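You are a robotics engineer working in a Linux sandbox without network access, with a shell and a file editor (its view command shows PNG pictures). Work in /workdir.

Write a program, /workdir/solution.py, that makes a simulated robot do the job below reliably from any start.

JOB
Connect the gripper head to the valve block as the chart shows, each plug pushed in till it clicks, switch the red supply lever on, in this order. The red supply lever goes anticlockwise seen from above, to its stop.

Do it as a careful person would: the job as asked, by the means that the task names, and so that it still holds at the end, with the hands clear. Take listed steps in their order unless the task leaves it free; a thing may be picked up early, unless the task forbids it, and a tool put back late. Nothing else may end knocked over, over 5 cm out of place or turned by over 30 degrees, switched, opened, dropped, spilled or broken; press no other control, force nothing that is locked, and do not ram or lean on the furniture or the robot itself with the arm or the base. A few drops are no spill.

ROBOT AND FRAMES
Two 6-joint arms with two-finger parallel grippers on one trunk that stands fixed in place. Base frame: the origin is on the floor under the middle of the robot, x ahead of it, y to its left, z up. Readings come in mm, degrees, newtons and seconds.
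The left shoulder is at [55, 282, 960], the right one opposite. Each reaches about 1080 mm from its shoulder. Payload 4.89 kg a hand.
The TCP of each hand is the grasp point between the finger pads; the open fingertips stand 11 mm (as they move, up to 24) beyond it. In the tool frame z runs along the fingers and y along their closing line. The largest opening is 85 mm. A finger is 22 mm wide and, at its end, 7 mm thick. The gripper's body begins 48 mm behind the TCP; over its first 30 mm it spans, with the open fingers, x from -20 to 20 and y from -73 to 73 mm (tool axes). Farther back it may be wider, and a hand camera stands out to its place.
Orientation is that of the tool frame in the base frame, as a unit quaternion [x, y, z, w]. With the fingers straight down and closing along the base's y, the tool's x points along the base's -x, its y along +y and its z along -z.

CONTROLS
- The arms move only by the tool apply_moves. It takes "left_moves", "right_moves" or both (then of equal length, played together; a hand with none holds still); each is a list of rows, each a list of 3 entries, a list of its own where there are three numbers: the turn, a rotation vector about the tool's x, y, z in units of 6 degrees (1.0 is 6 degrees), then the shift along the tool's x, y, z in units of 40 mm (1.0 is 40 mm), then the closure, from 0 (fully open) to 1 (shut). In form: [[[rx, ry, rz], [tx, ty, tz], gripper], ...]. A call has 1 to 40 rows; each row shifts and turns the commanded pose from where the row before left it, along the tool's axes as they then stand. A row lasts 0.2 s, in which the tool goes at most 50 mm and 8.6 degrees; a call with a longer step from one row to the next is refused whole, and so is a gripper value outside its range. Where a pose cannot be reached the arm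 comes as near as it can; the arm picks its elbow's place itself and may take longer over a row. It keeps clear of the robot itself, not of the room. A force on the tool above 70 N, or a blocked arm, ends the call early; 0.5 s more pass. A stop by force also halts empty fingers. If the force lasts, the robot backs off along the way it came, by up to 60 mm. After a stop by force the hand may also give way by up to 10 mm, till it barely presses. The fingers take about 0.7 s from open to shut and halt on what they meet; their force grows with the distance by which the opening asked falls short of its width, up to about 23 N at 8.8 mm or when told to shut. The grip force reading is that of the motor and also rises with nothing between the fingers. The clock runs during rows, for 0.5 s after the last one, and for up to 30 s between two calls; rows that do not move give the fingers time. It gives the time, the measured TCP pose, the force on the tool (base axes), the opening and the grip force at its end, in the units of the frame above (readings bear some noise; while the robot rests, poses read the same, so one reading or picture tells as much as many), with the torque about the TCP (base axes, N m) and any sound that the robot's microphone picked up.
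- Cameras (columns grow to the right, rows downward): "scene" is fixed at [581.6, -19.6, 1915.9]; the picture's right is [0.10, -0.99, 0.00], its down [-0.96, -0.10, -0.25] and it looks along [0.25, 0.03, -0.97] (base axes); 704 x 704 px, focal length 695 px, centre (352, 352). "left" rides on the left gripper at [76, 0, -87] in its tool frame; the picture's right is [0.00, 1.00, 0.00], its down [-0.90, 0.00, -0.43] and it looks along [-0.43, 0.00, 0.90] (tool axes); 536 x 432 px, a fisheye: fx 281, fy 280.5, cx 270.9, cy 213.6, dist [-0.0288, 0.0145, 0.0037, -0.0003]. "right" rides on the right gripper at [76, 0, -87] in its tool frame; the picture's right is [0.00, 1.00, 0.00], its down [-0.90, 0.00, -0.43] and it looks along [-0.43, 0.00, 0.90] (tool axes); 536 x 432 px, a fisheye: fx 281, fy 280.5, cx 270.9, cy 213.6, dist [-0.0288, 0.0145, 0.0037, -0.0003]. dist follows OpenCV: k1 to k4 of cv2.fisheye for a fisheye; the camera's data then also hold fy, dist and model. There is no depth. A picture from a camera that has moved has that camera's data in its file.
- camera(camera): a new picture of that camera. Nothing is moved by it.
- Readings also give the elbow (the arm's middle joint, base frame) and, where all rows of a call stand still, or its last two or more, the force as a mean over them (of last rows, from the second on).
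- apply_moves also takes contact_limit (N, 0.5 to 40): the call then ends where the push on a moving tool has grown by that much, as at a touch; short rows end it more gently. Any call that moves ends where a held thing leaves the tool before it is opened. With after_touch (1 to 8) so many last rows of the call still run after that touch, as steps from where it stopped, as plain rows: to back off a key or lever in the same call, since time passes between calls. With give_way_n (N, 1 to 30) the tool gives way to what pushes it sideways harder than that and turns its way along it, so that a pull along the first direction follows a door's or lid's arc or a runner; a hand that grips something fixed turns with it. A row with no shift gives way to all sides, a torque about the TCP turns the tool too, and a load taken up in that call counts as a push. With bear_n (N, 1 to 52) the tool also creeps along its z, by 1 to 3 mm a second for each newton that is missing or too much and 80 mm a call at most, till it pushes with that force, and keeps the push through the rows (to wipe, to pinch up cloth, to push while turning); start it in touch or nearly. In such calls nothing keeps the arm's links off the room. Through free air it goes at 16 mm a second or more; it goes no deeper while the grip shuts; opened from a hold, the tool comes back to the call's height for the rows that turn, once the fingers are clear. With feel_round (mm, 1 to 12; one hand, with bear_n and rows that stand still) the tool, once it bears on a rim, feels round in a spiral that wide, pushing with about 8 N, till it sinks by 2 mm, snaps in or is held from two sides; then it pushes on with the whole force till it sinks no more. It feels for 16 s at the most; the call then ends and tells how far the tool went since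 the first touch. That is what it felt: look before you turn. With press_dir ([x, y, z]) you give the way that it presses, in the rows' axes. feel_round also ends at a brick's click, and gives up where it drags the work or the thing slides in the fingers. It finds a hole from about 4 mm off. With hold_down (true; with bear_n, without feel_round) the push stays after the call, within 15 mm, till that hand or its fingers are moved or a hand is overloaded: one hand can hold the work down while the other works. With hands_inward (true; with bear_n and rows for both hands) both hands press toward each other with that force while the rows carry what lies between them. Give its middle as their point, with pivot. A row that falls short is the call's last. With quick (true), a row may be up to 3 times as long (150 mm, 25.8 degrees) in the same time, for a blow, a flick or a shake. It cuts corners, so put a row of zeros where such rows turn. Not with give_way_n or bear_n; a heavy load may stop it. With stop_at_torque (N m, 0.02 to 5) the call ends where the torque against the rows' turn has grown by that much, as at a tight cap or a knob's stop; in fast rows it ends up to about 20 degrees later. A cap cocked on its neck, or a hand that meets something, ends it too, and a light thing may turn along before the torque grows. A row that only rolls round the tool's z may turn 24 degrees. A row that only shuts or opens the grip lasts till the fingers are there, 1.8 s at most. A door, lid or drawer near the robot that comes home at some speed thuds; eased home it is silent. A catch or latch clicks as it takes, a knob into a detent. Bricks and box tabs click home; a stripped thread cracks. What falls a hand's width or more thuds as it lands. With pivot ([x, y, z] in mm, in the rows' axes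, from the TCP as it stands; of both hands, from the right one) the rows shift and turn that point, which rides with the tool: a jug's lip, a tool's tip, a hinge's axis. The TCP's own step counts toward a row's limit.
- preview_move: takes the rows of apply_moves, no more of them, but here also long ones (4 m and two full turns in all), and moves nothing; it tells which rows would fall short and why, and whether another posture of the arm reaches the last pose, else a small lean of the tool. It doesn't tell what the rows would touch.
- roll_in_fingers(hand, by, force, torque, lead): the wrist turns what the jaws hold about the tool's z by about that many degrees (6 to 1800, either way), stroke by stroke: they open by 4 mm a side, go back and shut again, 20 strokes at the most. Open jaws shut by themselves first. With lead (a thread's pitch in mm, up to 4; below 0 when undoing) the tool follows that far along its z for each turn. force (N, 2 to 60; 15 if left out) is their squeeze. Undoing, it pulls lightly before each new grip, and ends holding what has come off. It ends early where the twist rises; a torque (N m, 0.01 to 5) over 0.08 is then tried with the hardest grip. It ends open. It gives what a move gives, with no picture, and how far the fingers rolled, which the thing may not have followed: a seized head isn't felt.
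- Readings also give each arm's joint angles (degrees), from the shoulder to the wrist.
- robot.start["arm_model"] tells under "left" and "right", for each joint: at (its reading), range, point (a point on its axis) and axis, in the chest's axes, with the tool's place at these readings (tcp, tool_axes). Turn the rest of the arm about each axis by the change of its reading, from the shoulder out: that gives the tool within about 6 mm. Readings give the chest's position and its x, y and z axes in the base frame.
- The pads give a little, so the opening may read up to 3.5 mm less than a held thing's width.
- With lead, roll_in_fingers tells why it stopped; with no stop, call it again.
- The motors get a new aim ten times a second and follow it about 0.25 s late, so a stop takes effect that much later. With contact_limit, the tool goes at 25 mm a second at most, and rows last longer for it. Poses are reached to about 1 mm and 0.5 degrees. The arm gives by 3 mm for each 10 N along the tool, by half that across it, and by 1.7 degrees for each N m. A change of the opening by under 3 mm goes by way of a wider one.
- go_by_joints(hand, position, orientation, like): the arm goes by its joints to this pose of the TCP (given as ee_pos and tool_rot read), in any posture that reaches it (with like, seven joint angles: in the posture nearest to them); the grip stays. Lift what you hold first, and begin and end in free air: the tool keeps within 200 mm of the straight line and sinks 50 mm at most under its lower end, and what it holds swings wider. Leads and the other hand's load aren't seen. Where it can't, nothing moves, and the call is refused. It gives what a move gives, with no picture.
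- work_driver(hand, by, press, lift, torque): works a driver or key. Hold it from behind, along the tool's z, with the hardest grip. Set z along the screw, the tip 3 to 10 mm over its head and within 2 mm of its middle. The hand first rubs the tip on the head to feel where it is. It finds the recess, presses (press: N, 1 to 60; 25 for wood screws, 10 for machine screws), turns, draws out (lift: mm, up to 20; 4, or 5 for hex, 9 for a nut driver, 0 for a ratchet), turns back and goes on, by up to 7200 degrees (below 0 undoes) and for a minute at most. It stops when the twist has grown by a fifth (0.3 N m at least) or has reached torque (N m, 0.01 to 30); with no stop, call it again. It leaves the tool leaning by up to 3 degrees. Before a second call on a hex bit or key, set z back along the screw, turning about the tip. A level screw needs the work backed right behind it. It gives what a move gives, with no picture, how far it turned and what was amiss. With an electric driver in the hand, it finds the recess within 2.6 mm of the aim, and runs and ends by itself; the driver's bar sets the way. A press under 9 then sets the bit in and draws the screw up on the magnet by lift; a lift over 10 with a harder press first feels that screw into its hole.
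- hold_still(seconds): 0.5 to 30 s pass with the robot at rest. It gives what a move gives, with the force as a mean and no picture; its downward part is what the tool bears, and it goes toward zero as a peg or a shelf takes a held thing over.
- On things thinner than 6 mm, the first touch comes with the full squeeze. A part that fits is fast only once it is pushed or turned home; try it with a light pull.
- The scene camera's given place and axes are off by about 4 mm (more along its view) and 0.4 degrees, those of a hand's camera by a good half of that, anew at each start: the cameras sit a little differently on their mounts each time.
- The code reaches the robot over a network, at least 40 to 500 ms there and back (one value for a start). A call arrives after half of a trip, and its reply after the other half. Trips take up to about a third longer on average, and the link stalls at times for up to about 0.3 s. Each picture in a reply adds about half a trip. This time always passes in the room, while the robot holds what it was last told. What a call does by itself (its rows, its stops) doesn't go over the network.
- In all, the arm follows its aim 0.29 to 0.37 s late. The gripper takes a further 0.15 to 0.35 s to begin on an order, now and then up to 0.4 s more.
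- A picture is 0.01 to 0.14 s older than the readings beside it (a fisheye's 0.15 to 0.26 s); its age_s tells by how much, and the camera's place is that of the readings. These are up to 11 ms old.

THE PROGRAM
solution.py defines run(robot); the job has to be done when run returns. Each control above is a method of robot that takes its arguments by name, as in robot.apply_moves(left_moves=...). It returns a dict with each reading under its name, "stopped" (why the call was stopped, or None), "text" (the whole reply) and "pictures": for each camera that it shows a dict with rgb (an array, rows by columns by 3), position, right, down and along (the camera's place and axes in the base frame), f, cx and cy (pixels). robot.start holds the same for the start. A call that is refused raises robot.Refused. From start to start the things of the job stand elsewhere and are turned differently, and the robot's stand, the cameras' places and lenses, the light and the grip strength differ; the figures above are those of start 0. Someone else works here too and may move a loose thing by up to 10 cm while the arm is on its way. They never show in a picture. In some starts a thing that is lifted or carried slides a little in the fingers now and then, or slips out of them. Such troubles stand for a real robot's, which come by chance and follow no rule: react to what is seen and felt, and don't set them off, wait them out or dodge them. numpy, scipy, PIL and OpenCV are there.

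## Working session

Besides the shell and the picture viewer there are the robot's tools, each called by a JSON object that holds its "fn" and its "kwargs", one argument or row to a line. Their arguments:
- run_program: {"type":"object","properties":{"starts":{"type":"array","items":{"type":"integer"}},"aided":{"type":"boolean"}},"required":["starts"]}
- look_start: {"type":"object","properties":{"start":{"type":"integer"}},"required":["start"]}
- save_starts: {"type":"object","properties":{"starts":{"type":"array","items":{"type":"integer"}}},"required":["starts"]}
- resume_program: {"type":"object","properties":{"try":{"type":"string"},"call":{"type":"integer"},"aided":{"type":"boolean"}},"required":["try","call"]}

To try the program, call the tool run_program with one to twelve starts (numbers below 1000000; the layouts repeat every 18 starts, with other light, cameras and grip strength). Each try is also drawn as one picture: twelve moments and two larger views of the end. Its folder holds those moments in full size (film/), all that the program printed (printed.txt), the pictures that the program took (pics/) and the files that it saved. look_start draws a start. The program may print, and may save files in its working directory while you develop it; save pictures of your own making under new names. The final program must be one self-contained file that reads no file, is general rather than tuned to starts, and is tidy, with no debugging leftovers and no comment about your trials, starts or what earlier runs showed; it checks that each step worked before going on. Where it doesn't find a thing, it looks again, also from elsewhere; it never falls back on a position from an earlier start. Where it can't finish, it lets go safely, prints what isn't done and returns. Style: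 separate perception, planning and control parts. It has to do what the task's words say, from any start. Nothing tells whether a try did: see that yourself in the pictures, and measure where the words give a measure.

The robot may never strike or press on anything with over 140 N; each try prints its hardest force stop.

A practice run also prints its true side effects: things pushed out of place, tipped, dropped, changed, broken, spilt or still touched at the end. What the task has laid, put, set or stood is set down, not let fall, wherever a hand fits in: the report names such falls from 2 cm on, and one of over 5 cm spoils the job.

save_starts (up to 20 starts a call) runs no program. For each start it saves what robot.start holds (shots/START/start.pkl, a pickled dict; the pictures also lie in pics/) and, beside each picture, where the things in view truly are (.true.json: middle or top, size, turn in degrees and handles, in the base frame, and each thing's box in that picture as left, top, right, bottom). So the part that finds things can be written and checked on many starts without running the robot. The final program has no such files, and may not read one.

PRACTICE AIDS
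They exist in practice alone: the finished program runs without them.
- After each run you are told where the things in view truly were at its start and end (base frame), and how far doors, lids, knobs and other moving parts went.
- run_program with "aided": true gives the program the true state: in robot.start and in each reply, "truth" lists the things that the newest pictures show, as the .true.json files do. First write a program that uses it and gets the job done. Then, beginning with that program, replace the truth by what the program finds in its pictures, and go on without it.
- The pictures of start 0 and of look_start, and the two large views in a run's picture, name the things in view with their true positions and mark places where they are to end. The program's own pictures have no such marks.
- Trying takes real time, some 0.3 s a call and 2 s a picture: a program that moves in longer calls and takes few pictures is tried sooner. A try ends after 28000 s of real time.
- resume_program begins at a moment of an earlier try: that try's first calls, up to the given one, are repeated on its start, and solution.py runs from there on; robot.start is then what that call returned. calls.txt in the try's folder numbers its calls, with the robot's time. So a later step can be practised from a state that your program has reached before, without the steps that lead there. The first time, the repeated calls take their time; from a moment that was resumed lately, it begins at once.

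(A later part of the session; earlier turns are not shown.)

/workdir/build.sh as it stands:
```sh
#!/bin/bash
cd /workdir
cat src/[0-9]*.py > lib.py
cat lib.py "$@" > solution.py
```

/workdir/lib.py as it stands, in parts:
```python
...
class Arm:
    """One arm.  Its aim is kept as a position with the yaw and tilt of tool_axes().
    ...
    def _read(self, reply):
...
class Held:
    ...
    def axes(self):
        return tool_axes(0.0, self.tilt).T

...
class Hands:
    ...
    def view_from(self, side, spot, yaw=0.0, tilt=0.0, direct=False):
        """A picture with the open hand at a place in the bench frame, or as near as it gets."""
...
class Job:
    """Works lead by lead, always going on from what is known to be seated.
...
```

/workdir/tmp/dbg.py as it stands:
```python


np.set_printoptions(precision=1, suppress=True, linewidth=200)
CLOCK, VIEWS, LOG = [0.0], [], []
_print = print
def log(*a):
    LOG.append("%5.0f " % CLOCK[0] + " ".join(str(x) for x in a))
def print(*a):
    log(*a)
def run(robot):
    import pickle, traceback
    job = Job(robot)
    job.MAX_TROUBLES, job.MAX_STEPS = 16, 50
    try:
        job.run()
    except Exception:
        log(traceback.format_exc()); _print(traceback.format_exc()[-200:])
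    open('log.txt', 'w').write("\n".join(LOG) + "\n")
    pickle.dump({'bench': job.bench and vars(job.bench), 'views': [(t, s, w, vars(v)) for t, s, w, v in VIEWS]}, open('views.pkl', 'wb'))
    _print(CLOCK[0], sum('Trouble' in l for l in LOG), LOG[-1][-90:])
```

{"fn": "run_program", "kwargs": {
  "starts": [300006,301007,302026,303045,304064,305083,306102,307121,308140,309159,310178,311197]
}}

```text
start 300006: the program ran to its end; ended at 837 s after 340 calls; force stops 0; side effects: none; picture: runs/031_start300006/film.png
truly, at the start (base frame, mm): blue air line middle [668.0, 420.0, 728.0]; air coupling middle [812.0, 366.0, 737.0], turned -117.0 degrees; air coupling middle [735.0, 370.0, 737.0], turned -117.0 degrees; blue air line middle [843.0, 243.0, 733.0]; air coupling middle [996.0, 253.0, 737.0], turned -91.0 degrees; air coupling middle [926.0, 223.0, 737.0], turned -91.0 degrees; blue air line middle [680.0, 275.0, 734.0]; air coupling middle [817.0, 206.0, 737.0], turned -122.0 degrees; air coupling middle [741.0, 216.0, 737.0], turned -121.0 degrees; blue air line middle [869.0, -387.0, 733.0]; air coupling middle [934.0, -333.0, 737.0], turned -62.0 degrees; air coupling middle [1011.0, -328.0, 737.0], turned -62.0 degrees; grey sensor lead middle [912.0, -274.0, 733.0]; sensor plug middle [988.0, -221.0, 737.0], turned -115.0 degrees; sensor plug middle [1038.0, -279.0, 737.0], turned -115.0 degrees; grey sensor lead middle [686.0, -464.0, 733.0]
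truly, at the end (base frame, mm): blue air line middle [713.0, -14.0, 755.0]; air coupling middle [802.0, -123.0, 775.0], turned -90.0 degrees; air coupling middle [802.0, 63.0, 775.0], turned -90.0 degrees; blue air line middle [714.0, -18.0, 751.0]; air coupling middle [802.0, 131.0, 775.0], turned -90.0 degrees; air coupling middle [802.0, -157.0, 775.0], turned -90.0 degrees; blue air line middle [706.0, 42.0, 756.0]; air coupling middle [802.0, -89.0, 775.0], turned 91.0 degrees; air coupling middle [802.0, 165.0, 775.0], turned -90.0 degrees; blue air line middle [709.0, 0.0, 755.0]; air coupling middle [802.0, -55.0, 775.0], turned -90.0 degrees; air coupling middle [802.0, 97.0, 775.0], turned -90.0 degrees; grey sensor lead middle [715.0, -114.0, 756.0]; sensor plug middle [802.0, -191.0, 775.0], turned -90.0 degrees; sensor plug middle [802.0, -5.0, 775.0], turned -90.0 degrees; grey sensor lead middle [706.0, -87.0, 753.0]
837.1 1   837 Done: all leads are connected and the supply is on.

start 301007: the program ran to its end; ended at 1074 s after 435 calls; force stops 0; side effects: none; picture: runs/031_start301007/film.png
truly, at the start (base frame, mm): blue air line middle [382.0, 157.0, 733.0]; air coupling middle [512.0, 241.0, 737.0], turned -62.0 degrees; air coupling middle [465.0, 180.0, 737.0], turned -62.0 degrees; blue air line middle [560.0, 150.0, 733.0]; air coupling middle [696.0, 223.0, 737.0], turned -66.0 degrees; air coupling middle [644.0, 166.0, 737.0], turned -66.0 degrees; blue air line middle [548.0, -131.0, 733.0]; air coupling middle [594.0, 16.0, 737.0], turned -22.0 degrees; air coupling middle [597.0, -61.0, 737.0], turned -22.0 degrees; blue air line middle [956.0, -190.0, 735.0]; air coupling middle [990.0, -107.0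, 737.0], turned -48.0 degrees; air coupling middle [1063.0, -83.0, 737.0], turned -48.0 degrees; grey sensor lead middle [950.0, -356.0, 733.0]; sensor plug middle [999.0, -286.0, 737.0], turned -48.0 degrees; sensor plug middle [1072.0, -262.0, 737.0], turned -48.0 degrees; grey sensor lead middle [946.0, -426.0, 733.0]
truly, at the end (base frame, mm): blue air line middle [672.0, -135.0, 762.0]; air coupling middle [616.0, 23.0, 775.0], turned -44.0 degrees; air coupling middle [819.0, -180.0, 775.0], turned 135.0 degrees; blue air line middle [644.0, -142.0, 761.0]; air coupling middle [640.0, -1.0, 775.0], turned -45.0 degrees; air coupling middle [747.0, -108.0, 775.0], turned 135.0 degrees; blue air line middle [662.0, -141.0, 755.0]; air coupling middle [795.0, -156.0, 775.0], turned -45.0 degrees; air coupling middle [664.0, -25.0, 775.0], turned -45.0 degrees; blue air line middle [623.0, -95.0, 763.0]; air coupling middle [592.0, 47.0, 775.0], turned 135.0 degrees; air coupling middle [771.0, -132.0, 775.0], turned -45.0 degrees; grey sensor lead middle [703.0, -200.0, 751.0]; sensor plug middle [688.0, -49.0, 775.0], turned -45.0 degrees; sensor plug middle [867.0, -228.0, 775.0], turned -45.0 degrees; grey sensor lead middle [721.0, -185.0, 755.0]
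1073.9 2  1074 Done: all leads are connected and the supply is on.

start 302026: the program ran to its end; ended at 842 s after 340 calls; force stops 0; side effects: none; picture: runs/031_start302026/film.png
truly, at the start (base frame, mm): blue air line middle [674.0, 371.0, 733.0]; air coupling middle [828.0, 376.0, 737.0], turned -93.0 degrees; air coupling middle [756.0, 348.0, 737.0], turned -93.0 degrees; blue air line middle [706.0, 283.0, 733.0]; air coupling middle [852.0, 330.0, 737.0], turned -77.0 degrees; air coupling middle [791.0, 284.0, 737.0], turned -77.0 degrees; blue air line middle [825.0, 352.0, 735.0]; air coupling middle [948.0, 272.0, 737.0], turned -116.0 degrees; air coupling middle [871.0, 275.0, 737.0], turned -116.0 degrees; blue air line middle [733.0, -331.0, 733.0]; air coupling middle [814.0, -304.0, 737.0], turned -84.0 degrees; air coupling middle [887.0, -328.0, 737.0], turned -84.0 degrees; grey sensor lead middle [831.0, -270.0, 735.0]; sensor plug middle [909.0, -270.0, 737.0], turned -92.0 degrees; sensor plug middle [978.0, -305.0, 737.0], turned -92.0 degrees; grey sensor lead middle [847.0, -377.0, 733.0]
truly, at the end (base frame, mm): blue air line middle [710.0, -11.0, 757.0]; air coupling middle [802.0, 97.0, 775.0], turned -90.0 degrees; air coupling middle [802.0, -55.0, 775.0], turned -90.0 degrees; blue air line middle [709.0, -48.0, 758.0]; air coupling middle [802.0, 63.0, 775.0], turned -90.0 degrees; air coupling middle [802.0, -123.0, 774.0], turned 89.0 degrees; blue air line middle [730.0, 46.0, 753.0]; air coupling middle [802.0, -89.0, 775.0], turned -90.0 degrees; air coupling middle [802.0, 165.0, 774.0], turned -90.0 degrees; blue air line middle [736.0, -7.0, 760.0]; air coupling middle [802.0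, 131.0, 775.0], turned 91.0 degrees; air coupling middle [802.0, -157.0, 775.0], turned -91.0 degrees; grey sensor lead middle [706.0, -94.0, 748.0]; sensor plug middle [802.0, -225.0, 774.0], turned 80.0 degrees; sensor plug middle [802.0, 29.0, 774.0], turned -90.0 degrees; grey sensor lead middle [715.0, -74.0, 752.0]
842.2 0   842 Done: all leads are connected and the supply is on.

start 303045: the program ran to its end; ended at 865 s after 375 calls; force stops 0; side effects: none; picture: runs/031_start303045/film.png
truly, at the start (base frame, mm): blue air line middle [716.0, 415.0, 729.0]; air coupling middle [865.0, 377.0, 737.0], turned -111.0 degrees; air coupling middle [788.0, 372.0, 737.0], turned -111.0 degrees; blue air line middle [857.0, 230.0, 735.0]; air coupling middle [1004.0, 241.0, 737.0], turned -80.0 degrees; air coupling middle [940.0, 198.0, 737.0], turned -80.0 degrees; blue air line middle [688.0, 290.0, 733.0]; air coupling middle [822.0, 214.0, 737.0], turned -124.0 degrees; air coupling middle [746.0, 227.0, 737.0], turned -124.0 degrees; blue air line middle [870.0, -261.0, 735.0]; air coupling middle [949.0, -219.0, 737.0], turned -91.0 degrees; air coupling middle [1018.0, -251.0, 737.0], turned -91.0 degrees; grey sensor lead middle [869.0, -418.0, 736.0]; sensor plug middle [933.0, -358.0, 737.0], turned -76.0 degrees; sensor plug middle [1008.0, -372.0, 737.0], turned -76.0 degrees; grey sensor lead middle [797.0, -405.0, 733.0]
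truly, at the end (base frame, mm): blue air line middle [710.0, -51.0, 761.0]; air coupling middle [802.0, 63.0, 775.0], turned -90.0 degrees; air coupling middle [802.0, -123.0, 775.0], turned 90.0 degrees; blue air line middle [710.0, 44.0, 758.0]; air coupling middle [802.0, -55.0, 775.0], turned -90.0 degrees; air coupling middle [802.0, 97.0, 775.0], turned -90.0 degrees; blue air line middle [715.0, 18.0, 759.0]; air coupling middle [802.0, -89.0, 775.0], turned -90.0 degrees; air coupling middle [802.0, 165.0, 775.0], turned -90.0 degrees; blue air line middle [722.0, -22.0, 757.0]; air coupling middle [802.0, -157.0, 775.0], turned -90.0 degrees; air coupling middle [802.0, 131.0, 775.0], turned -90.0 degrees; grey sensor lead middle [703.0, -97.0, 751.0]; sensor plug middle [802.0, 29.0, 775.0], turned -90.0 degrees; sensor plug middle [802.0, -225.0, 775.0], turned -90.0 degrees; grey sensor lead middle [713.0, -115.0, 754.0]
864.5 0   864 Done: all leads are connected and the supply is on.

start 304064: the program ran to its end; ended at 804 s after 370 calls; force stops 0; side effects: none; picture: runs/031_start304064/film.png
truly, at the start (base frame, mm): blue air line middle [809.0, 375.0, 733.0]; air coupling middle [963.0, 378.0, 737.0], turned -94.0 degrees; air coupling middle [891.0, 351.0, 737.0], turned -94.0 degrees; blue air line middle [848.0, 329.0, 733.0]; air coupling middle [1001.0, 307.0, 737.0], turned -109.0 degrees; air coupling middle [925.0, 300.0, 737.0], turned -109.0 degrees; blue air line middle [637.0, 150.0, 732.0]; air coupling middle [782.0, 202.0, 737.0], turned -75.0 degrees; air coupling middle [722.0, 154.0, 737.0], turned -75.0 degrees; blue air line middle [698.0, -330.0, 733.0]; air coupling middle [761.0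, -274.0, 737.0], turned -61.0 degrees; air coupling middle [838.0, -266.0, 737.0], turned -61.0 degrees; grey sensor lead middle [767.0, -405.0, 733.0]; sensor plug middle [843.0, -366.0, 737.0], turned -75.0 degrees; sensor plug middle [918.0, -377.0, 737.0], turned -75.0 degrees; grey sensor lead middle [703.0, -464.0, 733.0]
truly, at the end (base frame, mm): blue air line middle [710.0, 45.0, 755.0]; air coupling middle [802.0, -55.0, 775.0], turned -90.0 degrees; air coupling middle [802.0, 97.0, 775.0], turned -90.0 degrees; blue air line middle [712.0, -50.0, 754.0]; air coupling middle [802.0, 63.0, 775.0], turned -90.0 degrees; air coupling middle [802.0, -123.0, 775.0], turned 90.0 degrees; blue air line middle [723.0, -8.0, 756.0]; air coupling middle [802.0, -157.0, 775.0], turned -90.0 degrees; air coupling middle [802.0, 131.0, 775.0], turned -90.0 degrees; blue air line middle [710.0, 30.0, 759.0]; air coupling middle [802.0, -89.0, 775.0], turned -90.0 degrees; air coupling middle [802.0, 165.0, 775.0], turned -90.0 degrees; grey sensor lead middle [706.0, -106.0, 760.0]; sensor plug middle [802.0, -225.0, 775.0], turned 91.0 degrees; sensor plug middle [802.0, 29.0, 774.0], turned -90.0 degrees; grey sensor lead middle [714.0, -76.0, 758.0]
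803.5 0   804 Done: all leads are connected and the supply is on.

start 305083: the program ran to its end; ended at 743 s after 317 calls; force stops 0; side effects: none; picture: runs/031_start305083/film.png
truly, at the start (base frame, mm): blue air line middle [806.0, 286.0, 733.0]; air coupling middle [960.0, 275.0, 737.0], turned -99.0 degrees; air coupling middle [886.0, 255.0, 737.0], turned -99.0 degrees; blue air line middle [940.0, 140.0, 733.0]; air coupling middle [1065.0, 222.0, 737.0], turned -53.0 degrees; air coupling middle [1028.0, 155.0, 737.0], turned -53.0 degrees; blue air line middle [680.0, 116.0, 732.0]; air coupling middle [833.0, 109.0, 737.0], turned -97.0 degrees; air coupling middle [760.0, 87.0, 737.0], turned -97.0 degrees; blue air line middle [890.0, -405.0, 734.0]; air coupling middle [977.0, -392.0, 737.0], turned -89.0 degrees; air coupling middle [1039.0, -407.0, 737.0], turned -84.0 degrees; grey sensor lead middle [907.0, -431.0, 739.0]; sensor plug middle [977.0, -465.0, 737.0], turned 75.0 degrees; sensor plug middle [1046.0, -499.0, 738.0], turned 59.0 degrees; grey sensor lead middle [785.0, -559.0, 733.0]
truly, at the end (base frame, mm): blue air line middle [760.0, -149.0, 760.0]; air coupling middle [852.0, -37.0, 775.0], turned -90.0 degrees; air coupling middle [852.0, -223.0, 775.0], turned 90.0 degrees; blue air line middle [757.0, -108.0, 761.0]; air coupling middle [852.0, -3.0, 775.0], turned -89.0 degrees; air coupling middle [852.0, -155.0, 775.0], turned 91.0 degrees; blue air line middle [768.0, -109.0, 755.0]; air coupling middle [852.0, -257.0, 775.0], turned -90.0 degrees; air coupling middle [852.0, 31.0, 775.0], turned -90.0 degrees; blue air line middle [760.0, -74.0, 758.0]; air coupling middle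 [852.0, -189.0, 775.0], turned -90.0 degrees; air coupling middle [852.0, 65.0, 775.0], turned -90.0 degrees; grey sensor lead middle [764.0, -177.0, 754.0]; sensor plug middle [852.0, -105.0, 774.0], turned 90.0 degrees; sensor plug middle [852.0, -291.0, 775.0], turned 90.0 degrees; grey sensor lead middle [796.0, -193.0, 756.0]
742.9 0   743 Done: all leads are connected and the supply is on.

start 306102: the program ran to its end; ended at 837 s after 333 calls; force stops 0; side effects: none; picture: runs/031_start306102/film.png
truly, at the start (base frame, mm): blue air line middle [782.0, 425.0, 726.0]; air coupling middle [924.0, 367.0, 737.0], turned -119.0 degrees; air coupling middle [847.0, 373.0, 737.0], turned -119.0 degrees; blue air line middle [926.0, 233.0, 737.0]; air coupling middle [1067.0, 237.0, 737.0], turned -75.0 degrees; air coupling middle [1007.0, 189.0, 737.0], turned -75.0 degrees; blue air line middle [791.0, 215.0, 733.0]; air coupling middle [937.0, 263.0, 737.0], turned -76.0 degrees; air coupling middle [877.0, 217.0, 737.0], turned -76.0 degrees; blue air line middle [808.0, -296.0, 733.0]; air coupling middle [892.0, -281.0, 737.0], turned -93.0 degrees; air coupling middle [960.0, -315.0, 737.0], turned -93.0 degrees; grey sensor lead middle [899.0, -314.0, 733.0]; sensor plug middle [985.0, -277.0, 737.0], turned -110.0 degrees; sensor plug middle [1040.0, -330.0, 737.0], turned -110.0 degrees; grey sensor lead middle [778.0, -458.0, 733.0]
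truly, at the end (base frame, mm): blue air line middle [765.0, -8.0, 752.0]; air coupling middle [852.0, 97.0, 775.0], turned -91.0 degrees; air coupling middle [852.0, -55.0, 775.0], turned -90.0 degrees; blue air line middle [762.0, -13.0, 754.0]; air coupling middle [851.0, 131.0, 775.0], turned -89.0 degrees; air coupling middle [852.0, -157.0, 775.0], turned -90.0 degrees; blue air line middle [771.0, 23.0, 762.0]; air coupling middle [852.0, 165.0, 775.0], turned -89.0 degrees; air coupling middle [852.0, -89.0, 775.0], turned -90.0 degrees; blue air line middle [783.0, -21.0, 763.0]; air coupling middle [852.0, 63.0, 775.0], turned -90.0 degrees; air coupling middle [852.0, -123.0, 775.0], turned -90.0 degrees; grey sensor lead middle [759.0, -105.0, 749.0]; sensor plug middle [851.0, 29.0, 775.0], turned -90.0 degrees; sensor plug middle [852.0, -225.0, 775.0], turned -90.0 degrees; grey sensor lead middle [770.0, -112.0, 754.0]
837.0 0   837 Done: all leads are connected and the supply is on.

start 307121: the program ran to its end; ended at 875 s after 331 calls; force stops 0; side effects: none; picture: runs/031_start307121/film.png
truly, at the start (base frame, mm): blue air line middle [882.0, 161.0, 735.0]; air coupling middle [1004.0, 171.0, 737.0], turned -59.0 degrees; air coupling middle [960.0, 108.0, 737.0], turned -59.0 degrees; blue air line middle [850.0, 234.0, 733.0]; air coupling middle [1004.0, 244.0, 737.0], turned -91.0 degrees; air coupling middle [933.0, 214.0, 737.0], turned -91.0 degrees; blue air line middle [702.0, 168.0, 733.0]; air coupling middle [852.0, 201.0, 737.0], turned -82.0 degrees; air coupling middle [787.0, 160.0, 737.0], turned -82.0 degrees; blue air line middle [859.0, -410.0, 733.0]; air coupling middle [942.0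, -393.0, 737.0], turned -91.0 degrees; air coupling middle [1012.0, -424.0, 737.0], turned -91.0 degrees; grey sensor lead middle [785.0, -483.0, 733.0]; sensor plug middle [871.0, -461.0, 737.0], turned -86.0 degrees; sensor plug middle [936.0, -487.0, 737.0], turned -88.0 degrees; grey sensor lead middle [742.0, -549.0, 742.0]
truly, at the end (base frame, mm): blue air line middle [730.0, -126.0, 758.0]; air coupling middle [802.0, -37.0, 775.0], turned -89.0 degrees; air coupling middle [802.0, -223.0, 775.0], turned -90.0 degrees; blue air line middle [706.0, -62.0, 757.0]; air coupling middle [802.0, 65.0, 775.0], turned -90.0 degrees; air coupling middle [801.0, -189.0, 775.0], turned 89.0 degrees; blue air line middle [694.0, -72.0, 757.0]; air coupling middle [801.0, -3.0, 775.0], turned -90.0 degrees; air coupling middle [802.0, -155.0, 775.0], turned 91.0 degrees; blue air line middle [739.0, -106.0, 758.0]; air coupling middle [802.0, 31.0, 775.0], turned 91.0 degrees; air coupling middle [802.0, -257.0, 775.0], turned -91.0 degrees; grey sensor lead middle [711.0, -205.0, 752.0]; sensor plug middle [802.0, -325.0, 775.0], turned 92.0 degrees; sensor plug middle [802.0, -71.0, 775.0], turned -90.0 degrees; grey sensor lead middle [710.0, -218.0, 760.0]
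874.9 0   875 Done: all leads are connected and the supply is on.

start 308140: the program ran to its end; ended at 1105 s after 443 calls; force stops 0; side effects: none; picture: runs/031_start308140/film.png
truly, at the start (base frame, mm): blue air line middle [340.0, 144.0, 732.0]; air coupling middle [469.0, 228.0, 737.0], turned -62.0 degrees; air coupling middle [422.0, 168.0, 737.0], turned -62.0 degrees; blue air line middle [376.0, 71.0, 733.0]; air coupling middle [509.0, 149.0, 737.0], turned -64.0 degrees; air coupling middle [459.0, 91.0, 737.0], turned -64.0 degrees; blue air line middle [673.0, 88.0, 787.0]; air coupling middle [717.0, 190.0, 737.0], turned -14.0 degrees; air coupling middle [731.0, 114.0, 737.0], turned -14.0 degrees; blue air line middle [967.0, -345.0, 733.0]; air coupling middle [991.0, -271.0, 737.0], turned -9.0 degrees; air coupling middle [1032.0, -207.0, 737.0], turned -9.0 degrees; grey sensor lead middle [962.0, -252.0, 733.0]; sensor plug middle [979.0, -169.0, 737.0], turned -24.0 degrees; sensor plug middle [1037.0, -118.0, 737.0], turned -24.0 degrees; grey sensor lead middle [955.0, -500.0, 733.0]
truly, at the end (base frame, mm): blue air line middle [621.0, -119.0, 751.0]; air coupling middle [592.0, 47.0, 775.0], turned -45.0 degrees; air coupling middle [771.0, -132.0, 775.0], turned -45.0 degrees; blue air line middle [679.0, -169.0, 754.0]; air coupling middle [664.0, -25.0, 775.0], turned -45.0 degrees; air coupling middle [795.0, -156.0, 775.0], turned 134.0 degrees; blue air line middle [614.0, -98.0, 760.0]; air coupling middle [747.0, -108.0, 775.0], turned -45.0 degrees; air coupling middle [640.0, -1.0, 775.0], turned -45.0 degrees; blue air line middle [666.0, -138.0, 764.0]; air coupling middle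 [820.0, -180.0, 775.0], turned -45.0 degrees; air coupling middle [616.0, 23.0, 775.0], turned -44.0 degrees; grey sensor lead middle [709.0, -218.0, 764.0]; sensor plug middle [844.0, -204.0, 775.0], turned -45.0 degrees; sensor plug middle [712.0, -73.0, 775.0], turned -45.0 degrees; grey sensor lead middle [718.0, -210.0, 764.0]
1105.1 2  1105 Done: all leads are connected and the supply is on.

start 309159: the program ran to its end; ended at 807 s after 328 calls; force stops 0; side effects: none; picture: runs/031_start309159/film.png
truly, at the start (base frame, mm): blue air line middle [854.0, 407.0, 732.0]; air coupling middle [1006.0, 387.0, 737.0], turned -102.0 degrees; air coupling middle [931.0, 372.0, 737.0], turned -102.0 degrees; blue air line middle [756.0, 338.0, 733.0]; air coupling middle [908.0, 316.0, 737.0], turned -103.0 degrees; air coupling middle [833.0, 301.0, 737.0], turned -103.0 degrees; blue air line middle [697.0, 234.0, 733.0]; air coupling middle [850.0, 228.0, 737.0], turned -97.0 degrees; air coupling middle [777.0, 205.0, 737.0], turned -97.0 degrees; blue air line middle [888.0, -324.0, 733.0]; air coupling middle [953.0, -269.0, 737.0], turned -62.0 degrees; air coupling middle [1029.0, -264.0, 737.0], turned -62.0 degrees; grey sensor lead middle [860.0, -444.0, 734.0]; sensor plug middle [929.0, -395.0, 737.0], turned -67.0 degrees; sensor plug middle [1006.0, -397.0, 737.0], turned -67.0 degrees; grey sensor lead middle [712.0, -466.0, 733.0]
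truly, at the end (base frame, mm): blue air line middle [713.0, 50.0, 755.0]; air coupling middle [802.0, -55.0, 775.0], turned -90.0 degrees; air coupling middle [802.0, 97.0, 775.0], turned -90.0 degrees; blue air line middle [709.0, -47.0, 755.0]; air coupling middle [802.0, 63.0, 775.0], turned -90.0 degrees; air coupling middle [802.0, -123.0, 775.0], turned 90.0 degrees; blue air line middle [713.0, -20.0, 751.0]; air coupling middle [802.0, 131.0, 775.0], turned -90.0 degrees; air coupling middle [802.0, -157.0, 775.0], turned -90.0 degrees; blue air line middle [721.0, 48.0, 765.0]; air coupling middle [802.0, 165.0, 775.0], turned 90.0 degrees; air coupling middle [802.0, -89.0, 775.0], turned -90.0 degrees; grey sensor lead middle [705.0, -86.0, 757.0]; sensor plug middle [802.0, 29.0, 774.0], turned -90.0 degrees; sensor plug middle [802.0, -225.0, 775.0], turned -90.0 degrees; grey sensor lead middle [711.0, -117.0, 757.0]
806.8 0   807 Done: all leads are connected and the supply is on.

start 310178: the program ran to its end; ended at 1043 s after 476 calls; force stops 0; side effects: none; picture: runs/031_start310178/film.png
truly, at the start (base frame, mm): blue air line middle [356.0, 141.0, 733.0]; air coupling middle [478.0, 234.0, 737.0], turned -57.0 degrees; air coupling middle [436.0, 170.0, 737.0], turned -57.0 degrees; blue air line middle [530.0, 184.0, 733.0]; air coupling middle [629.0, 302.0, 737.0], turned -45.0 degrees; air coupling middle [602.0, 231.0, 737.0], turned -45.0 degrees; blue air line middle [620.0, 136.0, 734.0]; air coupling middle [718.0, 229.0, 737.0], turned -30.0 degrees; air coupling middle [710.0, 153.0, 737.0], turned -30.0 degrees; blue air line middle [983.0, -242.0, 733.0]; air coupling middle [1003.0, -160.0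, 737.0], turned -26.0 degrees; air coupling middle [1062.0, -110.0, 737.0], turned -26.0 degrees; grey sensor lead middle [889.0, -421.0, 733.0]; sensor plug middle [928.0, -345.0, 737.0], turned -40.0 degrees; sensor plug middle [996.0, -311.0, 737.0], turned -39.0 degrees; grey sensor lead middle [993.0, -441.0, 733.0]
truly, at the end (base frame, mm): blue air line middle [679.0, -129.0, 756.0]; air coupling middle [616.0, 22.0, 775.0], turned -44.0 degrees; air coupling middle [819.0, -181.0, 775.0], turned -45.0 degrees; blue air line middle [612.0, -102.0, 749.0]; air coupling middle [771.0, -132.0, 775.0], turned -45.0 degrees; air coupling middle [591.0, 46.0, 775.0], turned 135.0 degrees; blue air line middle [655.0, -136.0, 758.0]; air coupling middle [795.0, -156.0, 775.0], turned -45.0 degrees; air coupling middle [664.0, -25.0, 775.0], turned -45.0 degrees; blue air line middle [608.0, -105.0, 761.0]; air coupling middle [640.0, -1.0, 774.0], turned 135.0 degrees; air coupling middle [747.0, -108.0, 775.0], turned 135.0 degrees; grey sensor lead middle [718.0, -198.0, 762.0]; sensor plug middle [712.0, -73.0, 775.0], turned -45.0 degrees; sensor plug middle [843.0, -205.0, 774.0], turned 132.0 degrees; grey sensor lead middle [719.0, -189.0, 759.0]
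1043.2 2  1043 Done: all leads are connected and the supply is on.

start 311197: the program ran to its end; ended at 910 s after 356 calls; force stops 0; side effects: none; picture: runs/031_start311197/film.png
truly, at the start (base frame, mm): blue air line middle [740.0, 452.0, 733.0]; air coupling middle [893.0, 440.0, 737.0], turned -99.0 degrees; air coupling middle [819.0, 420.0, 737.0], turned -99.0 degrees; blue air line middle [862.0, 381.0, 737.0]; air coupling middle [1005.0, 396.0, 737.0], turned 110.0 degrees; air coupling middle [942.0, 342.0, 737.0], turned 62.0 degrees; blue air line middle [854.0, 334.0, 733.0]; air coupling middle [1000.0, 285.0, 737.0], turned -115.0 degrees; air coupling middle [923.0, 285.0, 737.0], turned -110.0 degrees; blue air line middle [856.0, -218.0, 735.0]; air coupling middle [946.0, -200.0, 737.0], turned -116.0 degrees; air coupling middle [995.0, -259.0, 737.0], turned -116.0 degrees; grey sensor lead middle [709.0, -313.0, 733.0]; sensor plug middle [791.0, -291.0, 737.0], turned -88.0 degrees; sensor plug middle [862.0, -319.0, 737.0], turned -88.0 degrees; grey sensor lead middle [756.0, -408.0, 733.0]
truly, at the end (base frame, mm): blue air line middle [705.0, 46.0, 760.0]; air coupling middle [802.0, 147.0, 775.0], turned -90.0 degrees; air coupling middle [802.0, -5.0, 775.0], turned 87.0 degrees; blue air line middle [734.0, 29.0, 765.0]; air coupling middle [802.0, 181.0, 775.0], turned 91.0 degrees; air coupling middle [802.0, -107.0, 775.0], turned -90.0 degrees; blue air line middle [709.0, 2.0, 763.0]; air coupling middle [802.0, 113.0, 775.0], turned -90.0 degrees; air coupling middle [802.0, -73.0, 775.0], turned 89.0 degrees; blue air line middle [747.0, 87.0, 761.0]; air coupling middle [802.0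, 215.0, 775.0], turned -90.0 degrees; air coupling middle [802.0, -39.0, 775.0], turned -90.0 degrees; grey sensor lead middle [707.0, -43.0, 753.0]; sensor plug middle [802.0, 79.0, 774.0], turned 92.0 degrees; sensor plug middle [802.0, -175.0, 775.0], turned -90.0 degrees; grey sensor lead middle [707.0, -70.0, 757.0]
909.7 1   910 Done: all leads are connected and the supply is on.
```

```bash
cd /workdir; rm -rf tmp/src_031; cp -r src tmp/src_031; tmp/sum.sh 031 | grep -E '^==|\*|NOSNAP' | cut -c1-200; grep -h scores runs/031*/log.txt; for d in runs/031*; do echo $d; grep -E "ports|lever at|pressed" $d/log.txt | tail -6 | tr -s ' ' | cut -c1-180; done
```

```text
== 031_start300006
  * 604 DRAG right [ 25. -270.3 7. ] yaw 117 tilt 10 cost 0.6 to [-127. -372. 19.]
  * 618 pinched 2.9 [-0.9 0.2 0.4]
  * 675 STOP stopped in row 13 (right hand): the held thing left the tool; the commanded pose is now the measured one
  * 675 Trouble: the right arm's move ended early: stopped in row 13 (right hand): the held thing left the tool; the commanded pose is now the measured on
== 031_start301007
  * 62 ended early: [581. -77.7 769.1] [594.7 -67.2 772.2]
  * 62 Trouble: the left arm's move ended early: out of reach
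  * 757 DRAG right [ -14.8 -240.7 7. ] yaw -98 tilt 0 cost 3.8 to [-130.3 -372. 19. ]
  * 770 pinched 2.5 [ 0.6 -0.1 -1.3]
  * 893 STOP stopped in row 12 (right hand): the held thing left the tool; the commanded pose is now the measured one
  * 893 Trouble: the right arm's move ended early: stopped in row 12 (right hand): the held thing left the tool; the commanded pose is now the measured on
  * 904 RETAKE B
  * 922 pulled True -17.096225105097577 [-0.6 -0.1 -0.5] heard: snapheard: pop
== 031_start302026
== 031_start303045
== 031_start304064
== 031_start305083
== 031_start306102
== 031_start307121
== 031_start308140
  * 61 ended early: [487. 139.1 821.2] [501.8 146.6 826.8]
  * 61 Trouble: the left arm's move ended early: out of reach
  * 279 Trouble: the plug has slid too far in the fingers
  * 820 DRAG right [ -6.7 -271.2 7. ] yaw 18 tilt 10 cost 0.9 to [ -84.7 -372. 19. ]
  * 832 pinched 2.4 [ 1.5 -0.1 0.8]
  * 1010 pressed B gap 1.1 depth 12.3 [-14.6 -0.4 3.7]
  * 1055 pressed E gap 1.1 depth 12.2 [-14.7 -0.4 1.7]
== 031_start309159
== 031_start310178
  * 54 ended early: [610.2 287.3 811.4] [625.1 297.2 827. ]
  * 54 Trouble: the left arm's move ended early: out of reach
  * 430 Trouble: the plug has slipped out of the fingers
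  * 757 DRAG right [ -3. -281. 7.] yaw 17 tilt 10 cost 1.1 to [-141. -372. 19.]
  * 767 pinched 2.5 [ 0.3 -0.1 -0.2]
804 Lxr (-41,-274) t10 c0.4 lay3@-105,330:-12,-55,71/0.1 G(-3.0,-0.4,p19.5) [-1.1 0.5 0.6] [0.3 0.2 2.1] [-2.6 1.5 -1.9] [0.6 -0.3 2.8] + P8.7/-26.2 NOSNAP
  * 878 seen [-0.6 -0. 0. ] 8.700913305901196
  * 908 pressed 3 gap 2.2 depth 12.5 [-10.2 2.1 3. ] heard: snap
  * 996 pressed B gap 1.1 depth 12.3 [-15.6 1. 3.6]
== 031_start311197
  * 50 Trouble: the ports can't be made out
    8    scores [15.7 15.1 15.4] [812.7 -34.5 728.1   0.7]
    7    scores [10.1 12.2 14.8] [735.3 -85.4 726.8  46.8]
    8    scores [15.6 14.9 15.3] [819.5 -30.3 724.8   0.9]
    7    scores [15.6 15.  14.3] [826.9 -33.1 713.5  -0. ]
    7    scores [15.7 14.9 15.5] [809.4 -30.9 729.9   0.4]
    7    scores [15.6 14.6 13.7] [ 870.8 -133.8  722.5    0.5]
    7    scores [15.7 15.1 15.4] [867.3 -31.8 722.5   0.7]
    8    scores [14.8 13.9 15.6] [ 820.8 -129.2  718.8    0.7]
    7    scores [13.8 12.1 15.3] [738.1 -83.5 728.1  45.3]
    8    scores [15.3 14.2 14.3] [815.3 -31.3 725.8   1. ]
    7    scores [14.  13.5 15.3] [734.7 -85.2 728.6  45.4]
    8    scores [ 6.2 14.5 12.8] [831.1  15.4 707.7   0.6]
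   69    scores [10.  13.6 10.6] [844.5   5.8 696.8   2.8]
   78    scores [14.7 15.  14.9 14.6] [815.7  19.2 720.1   1.9]
runs/031_start300006
 801 ports A 0.8 0.6 3 0.03; B 0.6 -0.3 0 0.04; C 0.4 -0.3 0 0.04; D 0.6 -0.3 -0 0.04; E 0.9 -0.3 -1 0.03; F 0.5 0.0 -2 0.03;
 810 ports 1 1.0 -0.2 -0 0.03; 2 1.1 0.1 1 0.03; 3 0.9 0.3 0 0.03; 4 1.0 0.1 1 0.03; 5 1.3 0.2 -0 0.02; 6 1.7 0.2 -2 0.02;
 812 lever at -88.0
 832 lever at -0.5
runs/031_start301007
 908 ports A 0.6 1.1 2 0.03; B 0.7 0.4 0 0.03; C 0.8 0.2 -0 0.03; D 0.9 -0.0 -1 0.03; E 0.9 -0.1 -1 0.03; F 1.0 0.1 -2 0.03;
 1040 ports A 0.7 0.9 2 0.03; B 0.8 0.3 0 0.03; C 0.7 0.0 -1 0.03; D 1.0 -0.1 -0 0.04; E 1.0 -0.4 -1 0.03; F 1.0 -0.2 -2 0.03;
 1048 ports 1 0.6 -0.5 -0 0.04; 2 1.0 -0.2 1 0.04; 3 0.6 -0.1 0 0.04; 4 0.9 -0.5 -0 0.03; 5 0.8 -0.3 -0 0.02; 6 1.3 -0.4 -2 0.02;
 1051 lever at -88.0
 1069 lever at 0.0
runs/031_start302026
 805 ports 1 0.2 -0.7 -1 0.03; 2 0.9 0.0 0 0.03; 3 0.6 0.0 0 0.03; 4 1.2 -0.1 -0 0.03; 5 1.0 0.2 -0 0.03; 6 0.7 -0.3 -1 0.02;
 815 ports A 1.4 1.1 2 0.03; B 0.9 -0.1 -0 0.03; C 0.5 -0.1 -0 0.04; D 0.9 0.1 -2 0.03; E 0.7 -0.1 -1 0.03; F 0.9 0.2 -2 0.03;
 818 lever at -89.0
 837 lever at 0.0
runs/031_start303045
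 830 ports 1 0.6 -0.3 -0 0.04; 2 0.5 -0.0 0 0.03; 3 0.5 -0.0 0 0.03; 4 0.7 -0.2 0 0.03; 5 0.9 -0.1 -1 0.02; 6 0.8 0.0 -1 0.02;
 839 ports A 1.1 0.7 3 0.03; B 1.1 -0.2 1 0.03; C 1.0 -0.3 -1 0.03; D 1.2 -0.4 -0 0.03; E 1.5 -0.6 -1 0.03; F 1.5 -0.6 -2 0.03;
 842 lever at -89.0
 860 lever at 0.0
runs/031_start304064
 770 ports A 0.3 0.5 2 0.03; B 0.4 -0.2 -0 0.04; C 0.2 -0.5 0 0.04; D 0.2 -0.3 -0 0.04; E 0.3 -0.4 -1 0.03; F 0.6 -0.3 -1 0.03;
 778 ports 1 0.4 -0.5 -1 0.04; 2 0.6 -0.4 -0 0.03; 3 0.6 -0.2 0 0.03; 4 0.7 -0.5 -0 0.03; 5 0.6 -0.4 -1 0.03; 6 0.6 -0.6 -2 0.03;
 780 lever at -88.5
 799 lever at 0.5
runs/031_start305083
 702 ports A 1.2 0.9 2 0.03; B 0.8 0.0 0 0.03; C 0.8 -0.3 -0 0.03; D 0.8 -0.3 -0 0.03; E 1.1 -0.5 -1 0.03; F 0.4 -0.3 -2 0.03;
 710 ports 1 0.4 -0.9 -1 0.03; 2 0.6 -0.3 0 0.03; 3 1.1 -0.3 0 0.03; 4 0.7 -0.3 -0 0.03; 5 0.6 -0.4 -1 0.02; 6 0.7 -0.2 -1 0.02;
 720 lever at -89.5
 738 lever at 0.5
runs/031_start306102
 802 ports 1 0.6 -1.1 -1 0.03; 2 -0.5 -0.5 0 0.04; 3 0.4 -0.4 0 0.03; 4 0.3 -0.6 -1 0.04; 5 0.4 -0.9 -1 0.02; 6 0.6 -1.1 -2 0.02;
 811 ports A 0.5 0.8 3 0.03; B 0.4 -0.3 0 0.04; C 0.2 -0.3 -0 0.04; D 0.4 -0.5 -0 0.04; E 0.5 -0.3 -1 0.03; F 0.2 -0.2 -2 0.03;
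 814 lever at -90.5
 832 lever at -1.0
runs/031_start307121
 830 ports A 0.2 0.4 3 0.03; B -0.4 -0.3 -0 0.04; C 0.4 -0.5 0 0.04; D 0.6 -0.3 -1 0.04; E 0.5 -0.5 -1 0.03; F 0.6 -0.2 -2 0.03;
 840 ports 1 0.8 0.0 -0 0.03; 2 0.7 0.0 -0 0.03; 3 -0.2 -0.1 1 0.04; 4 0.7 -0.3 0 0.04; 5 0.9 -0.2 -0 0.02; 6 0.8 -0.1 -1 0.02;
 850 lever at -89.0
 870 lever at 0.0
runs/031_start308140
 1055 pressed E gap 1.1 depth 12.2 [-14.7 -0.4 1.7] 
 1069 ports A 1.2 1.2 2 0.03; B 1.0 0.2 -0 0.04; C 0.9 -0.1 -0 0.03; D 1.2 -0.2 0 0.03; E 1.5 -0.2 -1 0.03; F 0.9 -0.4 -1 0.03;
 1072 ports A 1.1 0.7 2 0.03; B 1.0 -0.1 -0 0.04; C 0.7 -0.4 -0 0.03; D 1.1 -0.5 -1 0.04; E 1.5 -0.4 -1 0.03; F 0.7 -0.6 -1 0.03;
 1081 ports 1 0.8 -0.6 -1 0.04; 2 0.6 -0.3 0 0.03; 3 0.5 -0.2 0 0.03; 4 1.1 -0.2 0 0.03; 5 1.4 -0.6 -1 0.02; 6 1.3 -0.4 -2 0.03;
 1083 lever at -88.0
 1101 lever at 0.0
runs/031_start309159
 771 ports A -0.1 0.8 2 0.03; B 0.1 0.1 -0 0.04; C 0.0 0.1 -0 0.04; D -0.0 -0.0 -0 0.04; E 0.2 0.1 -1 0.03; F 0.4 0.1 -1 0.03;
 780 ports 1 0.4 0.4 -1 0.04; 2 0.5 0.5 0 0.04; 3 0.1 0.3 0 0.04; 4 0.4 0.3 0 0.04; 5 0.4 0.4 -1 0.02; 6 0.6 0.5 -1 0.02;
 783 lever at -88.5
 802 lever at 0.0
runs/031_start310178
 996 pressed B gap 1.1 depth 12.3 [-15.6 1. 3.6] 
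 1009 ports A 0.8 0.5 2 0.03; B 0.8 -0.1 0 0.03; C 0.6 -0.3 0 0.04; D 0.4 -0.4 -0 0.04; E 0.1 -0.7 -1 0.03; F 1.3 -0.8 -1 0.03;
 1011 ports A 0.8 0.7 3 0.03; B 0.6 -0.2 0 0.04; C 0.3 -0.2 0 0.04; D 0.3 -0.3 -1 0.04; E 0.1 -0.4 -1 0.03; F 1.1 -0.4 -1 0.03;
 1019 ports 1 0.1 -1.0 -1 0.04; 2 0.5 -0.7 1 0.03; 3 0.6 -0.3 0 0.03; 4 1.2 -0.4 0 0.03; 5 0.4 -0.4 -0 0.03; 6 2.0 -0.6 -2 0.03;
 1021 lever at -88.5
 1039 lever at 0.0
runs/031_start311197
 50 Trouble: the ports can't be made out
 864 ports 1 0.5 -0.8 -2 0.04; 2 0.4 -0.5 2 0.04; 3 0.3 -0.5 0 0.03; 4 0.4 -0.5 0 0.03; 5 0.6 -0.5 -1 0.02; 6 -0.4 -0.2 -1 0.03;
 874 ports A 0.3 0.7 4 0.03; B 0.1 -0.1 0 0.03; C 0.2 -0.1 -0 0.04; D 0.5 -0.1 -0 0.04; E 0.6 -0.1 -1 0.03; F 0.7 0.0 -2 0.03;
 884 lever at -88.5
 904 lever at 0.0
```

```bash
cd /workdir; for s in 301007 308140 310178; do echo == $s; head -22 runs/031_start$s/log.txt | tr -s ' ' | cut -c1-170; done; echo; grep -l "ended early:  *\[" runs/02[678]*/log.txt; head -12 runs/031_start311197/log.txt | tr -s ' ' | cut -c1-170
```

```text
== 301007
 7 scores [10.1 12.2 14.8] [735.3 -85.4 726.8 46.8]
 45 calibration 50 [6, 4, 9, 4, 9, 5, 9, 4] [0.2 0.3] [737.5 -82.5 729.2 44.9 0.2 -0.4 -0.6 -0.2 0.1 0.1 0.6 0.9 6.6 0.3 -0.2 -0.1]
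 56 [0.9 0.9 0.8 0.9 0.9 1. ] 0.28268588
 56 [0.9 1. 0.9 1. 0.9 0.9] 0.35381776
 56 The chart says: 1-B, 2-D, 3-A, 4-C, 5-F, 6-E
 56 LEAD x left [-84.5 114.1 7. ] yaw 23 tilt 10 twist 0 cost 0.6 plugs 12
 60 hover (array([0.6, 0.4, 0. ]), -1, np.float64(0.03)) (np.float32(2.4), 0.0)
 60 crowding 0.03
 62 ended early: [581. -77.7 769.1] [594.7 -67.2 772.2]
 62 Trouble: the left arm's move ended early: out of reach
 78 LEAD x left [-84.4 115. 7. ] yaw 25 tilt 0 twist 0 cost 3.6 plugs 6
 82 hover (array([ 0.2, -0.1, 0. ]), -2, np.float64(0.02)) (np.float32(3.6), 0.0)
 82 crowding 0.03
 84 above [-1.9 1.9 -3.4] [ 0.1 -0.2 -0.1]
 86 lowered [2.3 0.6 0.7] [ 0.2 -0.6 0.5] None
 89 shut 14.2 [0.6 0. 0.3]
 114 laid [-105. 285. 7.] (array([11.4, 24.5, 0. ]), 72) 0.9 for 4
 117 gauge (array([0.2, 0.2]), np.float64(-0.6), np.float64(0.006)) 14.2
 124 probe 0.0 0.0 tip [ 3.1 0.1 -0.6] [-2.3 1.6 -0.4] tilt 1
 127 pushed depth 13.0 [-10.5 1.2 0.8] heard: snap
 139 Port 4: the plug is home.
 141 candidate [-89. 304. 7.] 44 True [ True False False False False] 3.20
== 308140
 7 scores [13.8 12.1 15.3] [738.1 -83.5 728.1 45.3]
 46 calibration 52 [8, 5, 8, 4, 9, 5, 9, 4] [0.2 0.2] [737.2 -82.1 729.8 45. 1.8 1. -4.1 -0. 0.3 -0.1 -1.2 -1.8 -1.7 -0.1 0.3 0. ]
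 57 [0.9 0.9 0.8 0.8 0.9 0.9] 0.24153519
 57 [0.8 1. 0.9 1. 0.9 0.9] 0.43510032
 57 The chart says: 1-B, 2-D, 3-A, 4-C, 5-F, 6-E
 57 LEAD x left [ 1.9 325.8 7. ] yaw -20 tilt 10 twist 0 cost 0.5 plugs 11
 61 ended early: [487. 139.1 821.2] [501.8 146.6 826.8]
 61 Trouble: the left arm's move ended early: out of reach
 69 LEAD x left [ 1.9 325.8 7. ] yaw -20 tilt 10 twist 0 cost 0.5 plugs 11
 71 hover (array([0.1, 0.4, 0. ]), 0, np.float64(0.03)) (np.float32(0.8), 0.0)
 71 crowding 0.00
 74 above [ 2.8 2. -1. ] [ 0. 0. -0.3]
 75 lowered [-1. -0.5 0.1] [-0.5 0.1 0.6] None
 77 shut 14.1 [0.3 0. 0.3]
 101 laid [-105. 195. 7.] (array([ 67.2, -38.1, 0. ]), 58) 6.3 for B
 124 laid [-105. 285. 7.] (array([5.1, 4.5, 0. ]), 74) 0.5 for 4
 128 gauge (array([0.2, 1. ]), np.float64(-3.6), np.float64(0.005)) 13.4
 135 probe 0.0 0.0 tip [3. 0.3 0.4] [-2.9 2.9 0.4] tilt 14
 138 pushed depth 12.4 [-12.6 -0.1 1.7] heard: snap
 150 Port 4: the plug is home.
 152 candidate [ 29.2 410. 7. ] -18 False [False False False True] -1.12
 152 candidate [-117.3 265. 7. ] 34 True [ True False False False] 3.13
== 310178
 7 scores [14. 13.5 15.3] [734.7 -85.2 728.6 45.4]
 40 calibration 54 [8, 5, 8, 5, 9, 5, 9, 5] [0.2 0.4] [738.1 -82.8 729.9 45.2 0.1 0.1 -0.1 -0.1 0.2 -0.1 0.9 1.3 1.4 -0.2 -0.1 0. ]
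 50 [0.8 0.8 0.8 0.8 0.8 0.9] 0.17323768
 50 [0.7 0.9 0.9 0.9 0.9 0.9] 0.30119342
 50 The chart says: 1-B, 2-D, 3-A, 4-C, 5-F, 6-E
 50 LEAD x left [196.8 348.1 7. ] yaw -0 tilt 10 twist 0 cost 0.0 plugs 11
 54 ended early: [610.2 287.3 811.4] [625.1 297.2 827. ]
 54 Trouble: the left arm's move ended early: out of reach
 62 LEAD x left [196.8 348.1 7. ] yaw -0 tilt 10 twist 0 cost 0.0 plugs 11
 64 hover (array([-0.8, 0.8, 0. ]), 1, np.float64(0.02)) (np.float32(1.4), 0.0)
 64 crowding 0.00
 66 above [ 1.7 2.6 -0.6] [-0.3 -0.3 -0.1]
 68 lowered [ 0.9 -0.8 0. ] [0.5 0. 0.5] None
 70 shut 13.8 [-0.3 -0.6 0.4]
 93 laid [-105. 195. 7.] (array([-1.5, -1.4, 0. ]), 75) 0.2 for B
 96 gauge (array([ 0.6, -0.2]), np.float64(-1.7), np.float64(0.003)) 13.8
 104 probe 0.0 0.0 tip [ 3.3 0.3 -0.6] [-2.8 -1.4 -4.2] tilt 12
 107 pushed depth 12.2 [-8.5 0.3 -1.7] heard: snap
 118 Port B: the plug is home.
 120 candidate [-99.8 182.1 7. ] 39 True [ True False False False] 3.19
 120 candidate [208.7 233.8 7. ] 14 False [False False False False] 0.00
 120 END 1 left [-99.8 182.1 7. ] yaw 39 tilt 10 twist 0 cost 0.0

runs/026_start56/log.txt
runs/028_start7209/log.txt
 8 scores [ 6.2 14.5 12.8] [831.1 15.4 707.7 0.6]
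 50 Trouble: the ports can't be made out
 69 scores [10. 13.6 10.6] [844.5 5.8 696.8 2.8]
 78 scores [14.7 15. 14.9 14.6] [815.7 19.2 720.1 1.9]
 121 calibration 48 [9, 4, 8, 4, 8, 4, 8, 3] [0.2 0.4] [812.2 20.4 728.5 0.1 0.9 1.1 -0.9 -0.2 -0.1 -0.1 1.1 -1.6 6.2 -0.3 -0. -0.1]
 132 [0.9 0.8 0.8 0.9 0.9 0.9] 0.20353723
 132 [0.7 0.8 0.9 0.9 0.8 0.9] 0.34734488
 132 The chart says: 1-B, 2-D, 3-A, 4-C, 5-F, 6-E
 132 LEAD x right [ 48.4 -338.8 7. ] yaw 2 tilt 10 twist 0 cost 1.6 plugs 12
 136 hover (array([ 0.1, -0.5, 0. ]), 0, np.float64(0.03)) (np.float32(1.4), 0.0)
 136 crowding 0.00
 139 above [-1.5 -0.2 -1.9] [ 0. -0.1 0.2]
```

```bash
cd /workdir; ls runs/031_start301007 | head; head -50 runs/031_start301007/calls.txt | cut -c1-200; cat tmp/vv.py | head -30
```

```text
calls.txt
film
film.png
log.txt
pics
printed.txt
solution.py
views.pkl
1 2.2 s apply_moves
2 2.4 s camera
3 5.2 s apply_moves
4 7.4 s apply_moves
5 7.6 s camera
6 12.0 s apply_moves
7 12.3 s camera
8 14.4 s apply_moves
9 14.7 s camera
10 16.8 s apply_moves
11 17.1 s camera
12 19.2 s apply_moves
13 19.4 s camera
14 22.2 s apply_moves
15 22.4 s camera
16 24.6 s apply_moves
17 24.8 s camera
18 29.2 s apply_moves
19 32.0 s apply_moves
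20 32.3 s camera
21 34.4 s apply_moves
22 34.7 s camera
23 36.8 s apply_moves
24 37.0 s camera
25 39.2 s apply_moves
26 39.4 s camera
27 42.2 s apply_moves
28 42.4 s camera
29 44.6 s apply_moves
30 44.8 s camera
31 55.6 s apply_moves
32 55.8 s camera
33 60.1 s apply_moves
34 60.3 s camera
35 62.4 s apply_moves
36 71.3 s apply_moves
37 73.1 s apply_moves
38 75.0 s apply_moves
39 75.2 s camera
40 78.1 s apply_moves
41 78.3 s camera
42 82.0 s apply_moves
43 82.3 s camera
44 84.3 s apply_moves
45 86.0 s apply_moves
46 87.2 s apply_moves
47 88.7 s apply_moves
48 90.1 s apply_moves
49 95.7 s apply_moves
50 103.2 s apply_moves
# vv.py cols scale run:t ...  (crop to the fingers)
from data import *
a=sys.argv[1:]; cols=int(a[0]); sc=float(a[1]); ims=[]; C={}
full='f' in a
for x in a[2:]:
    if x=='f': continue
    r,t=x.split(':')
    if r not in C: C[r]=views(r)
    t,s,w,v=near(C[r][1],float(t)); im=np.ascontiguousarray(v.rgb[::-1,::-1])
    if not full: im=im[100:260,205:325]
    im=cv2.resize(im,None,fx=sc,fy=sc,interpolation=cv2.INTER_CUBIC if sc>1 else cv2.INTER_AREA)
    cv2.putText(im,'%s %.0f %s'%(r.split('t')[-1],t,s[0]),(4,16),0,.55,(255,255,0),2); ims.append(im)
save(tile(ims,cols))
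```

```bash
cd /workdir; cat > tmp/txt.py <<'E'

_send0 = Arm._send
def _send1(self, rows, **o):
    r = self.robot.apply_moves(**{f"{self.side}_moves": rows}, **o)
    self._read(r)
    extra = [l for l in r["text"].splitlines() if not l.startswith(("left_", "right_", "time", "chest"))]
    log("   text", extra, r[self.side + "_joint angles"])
Arm._send = _send1
_follow0 = Arm.follow
def _follow1(self, *a, **k):
    ok = _follow0(self, *a, **k)
    log("   miss", self.position - self.aim, Rotation.from_matrix(self.axes.T @ self.aim_axes).as_rotvec(degrees=True), self.aim, "%.0f %.0f" % (self.yaw, self.tilt))
    return ok
Arm.follow = _follow1
_step = Job.step
def st(self):
    if self.pairs:
        self.hands.view_from("left", self.FLANK); self.hands.view_from("left", self.FRONT)
        self.lever_on = True
    else: _step(self)
Job.step = st
E
./build.sh tmp/dbg.py tmp/txt.py
```

```text
(no output)
```

{"fn": "run_program", "kwargs": {
  "starts": [310178],
  "aided": true
}}

```text
start 310178: the program ran to its end; ended at 63 s after 37 calls; force stops 0; side effects: none; picture: runs/032_start310178/film.png
truly, at the start (base frame, mm): blue air line middle [356.0, 141.0, 733.0]; air coupling middle [478.0, 234.0, 737.0], turned -57.0 degrees; air coupling middle [436.0, 170.0, 737.0], turned -57.0 degrees; blue air line middle [530.0, 184.0, 733.0]; air coupling middle [629.0, 302.0, 737.0], turned -45.0 degrees; air coupling middle [602.0, 231.0, 737.0], turned -45.0 degrees; blue air line middle [620.0, 136.0, 734.0]; air coupling middle [718.0, 229.0, 737.0], turned -30.0 degrees; air coupling middle [710.0, 153.0, 737.0], turned -30.0 degrees; blue air line middle [983.0, -242.0, 733.0]; air coupling middle [1003.0, -160.0, 737.0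], turned -26.0 degrees; air coupling middle [1062.0, -110.0, 737.0], turned -26.0 degrees; grey sensor lead middle [889.0, -421.0, 733.0]; sensor plug middle [928.0, -345.0, 737.0], turned -40.0 degrees; sensor plug middle [996.0, -311.0, 737.0], turned -39.0 degrees; grey sensor lead middle [993.0, -441.0, 733.0]
truly, at the end (base frame, mm): blue air line middle [356.0, 141.0, 733.0]; air coupling middle [478.0, 234.0, 737.0], turned -57.0 degrees; air coupling middle [436.0, 170.0, 737.0], turned -57.0 degrees; blue air line middle [530.0, 184.0, 733.0]; air coupling middle [629.0, 302.0, 737.0], turned -45.0 degrees; air coupling middle [602.0, 231.0, 737.0], turned -45.0 degrees; blue air line middle [620.0, 136.0, 734.0]; air coupling middle [718.0, 229.0, 737.0], turned -30.0 degrees; air coupling middle [710.0, 153.0, 737.0], turned -30.0 degrees; blue air line middle [983.0, -242.0, 733.0]; air coupling middle [1003.0, -160.0, 737.0], turned -26.0 degrees; air coupling middle [1062.0, -110.0, 737.0], turned -26.0 degrees; grey sensor lead middle [889.0, -421.0, 733.0]; sensor plug middle [928.0, -345.0, 737.0], turned -40.0 degrees; sensor plug middle [996.0, -311.0, 737.0], turned -39.0 degrees; grey sensor lead middle [993.0, -441.0, 733.0]
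62.5 0    62 Done: all leads are connected and the supply is on.
```

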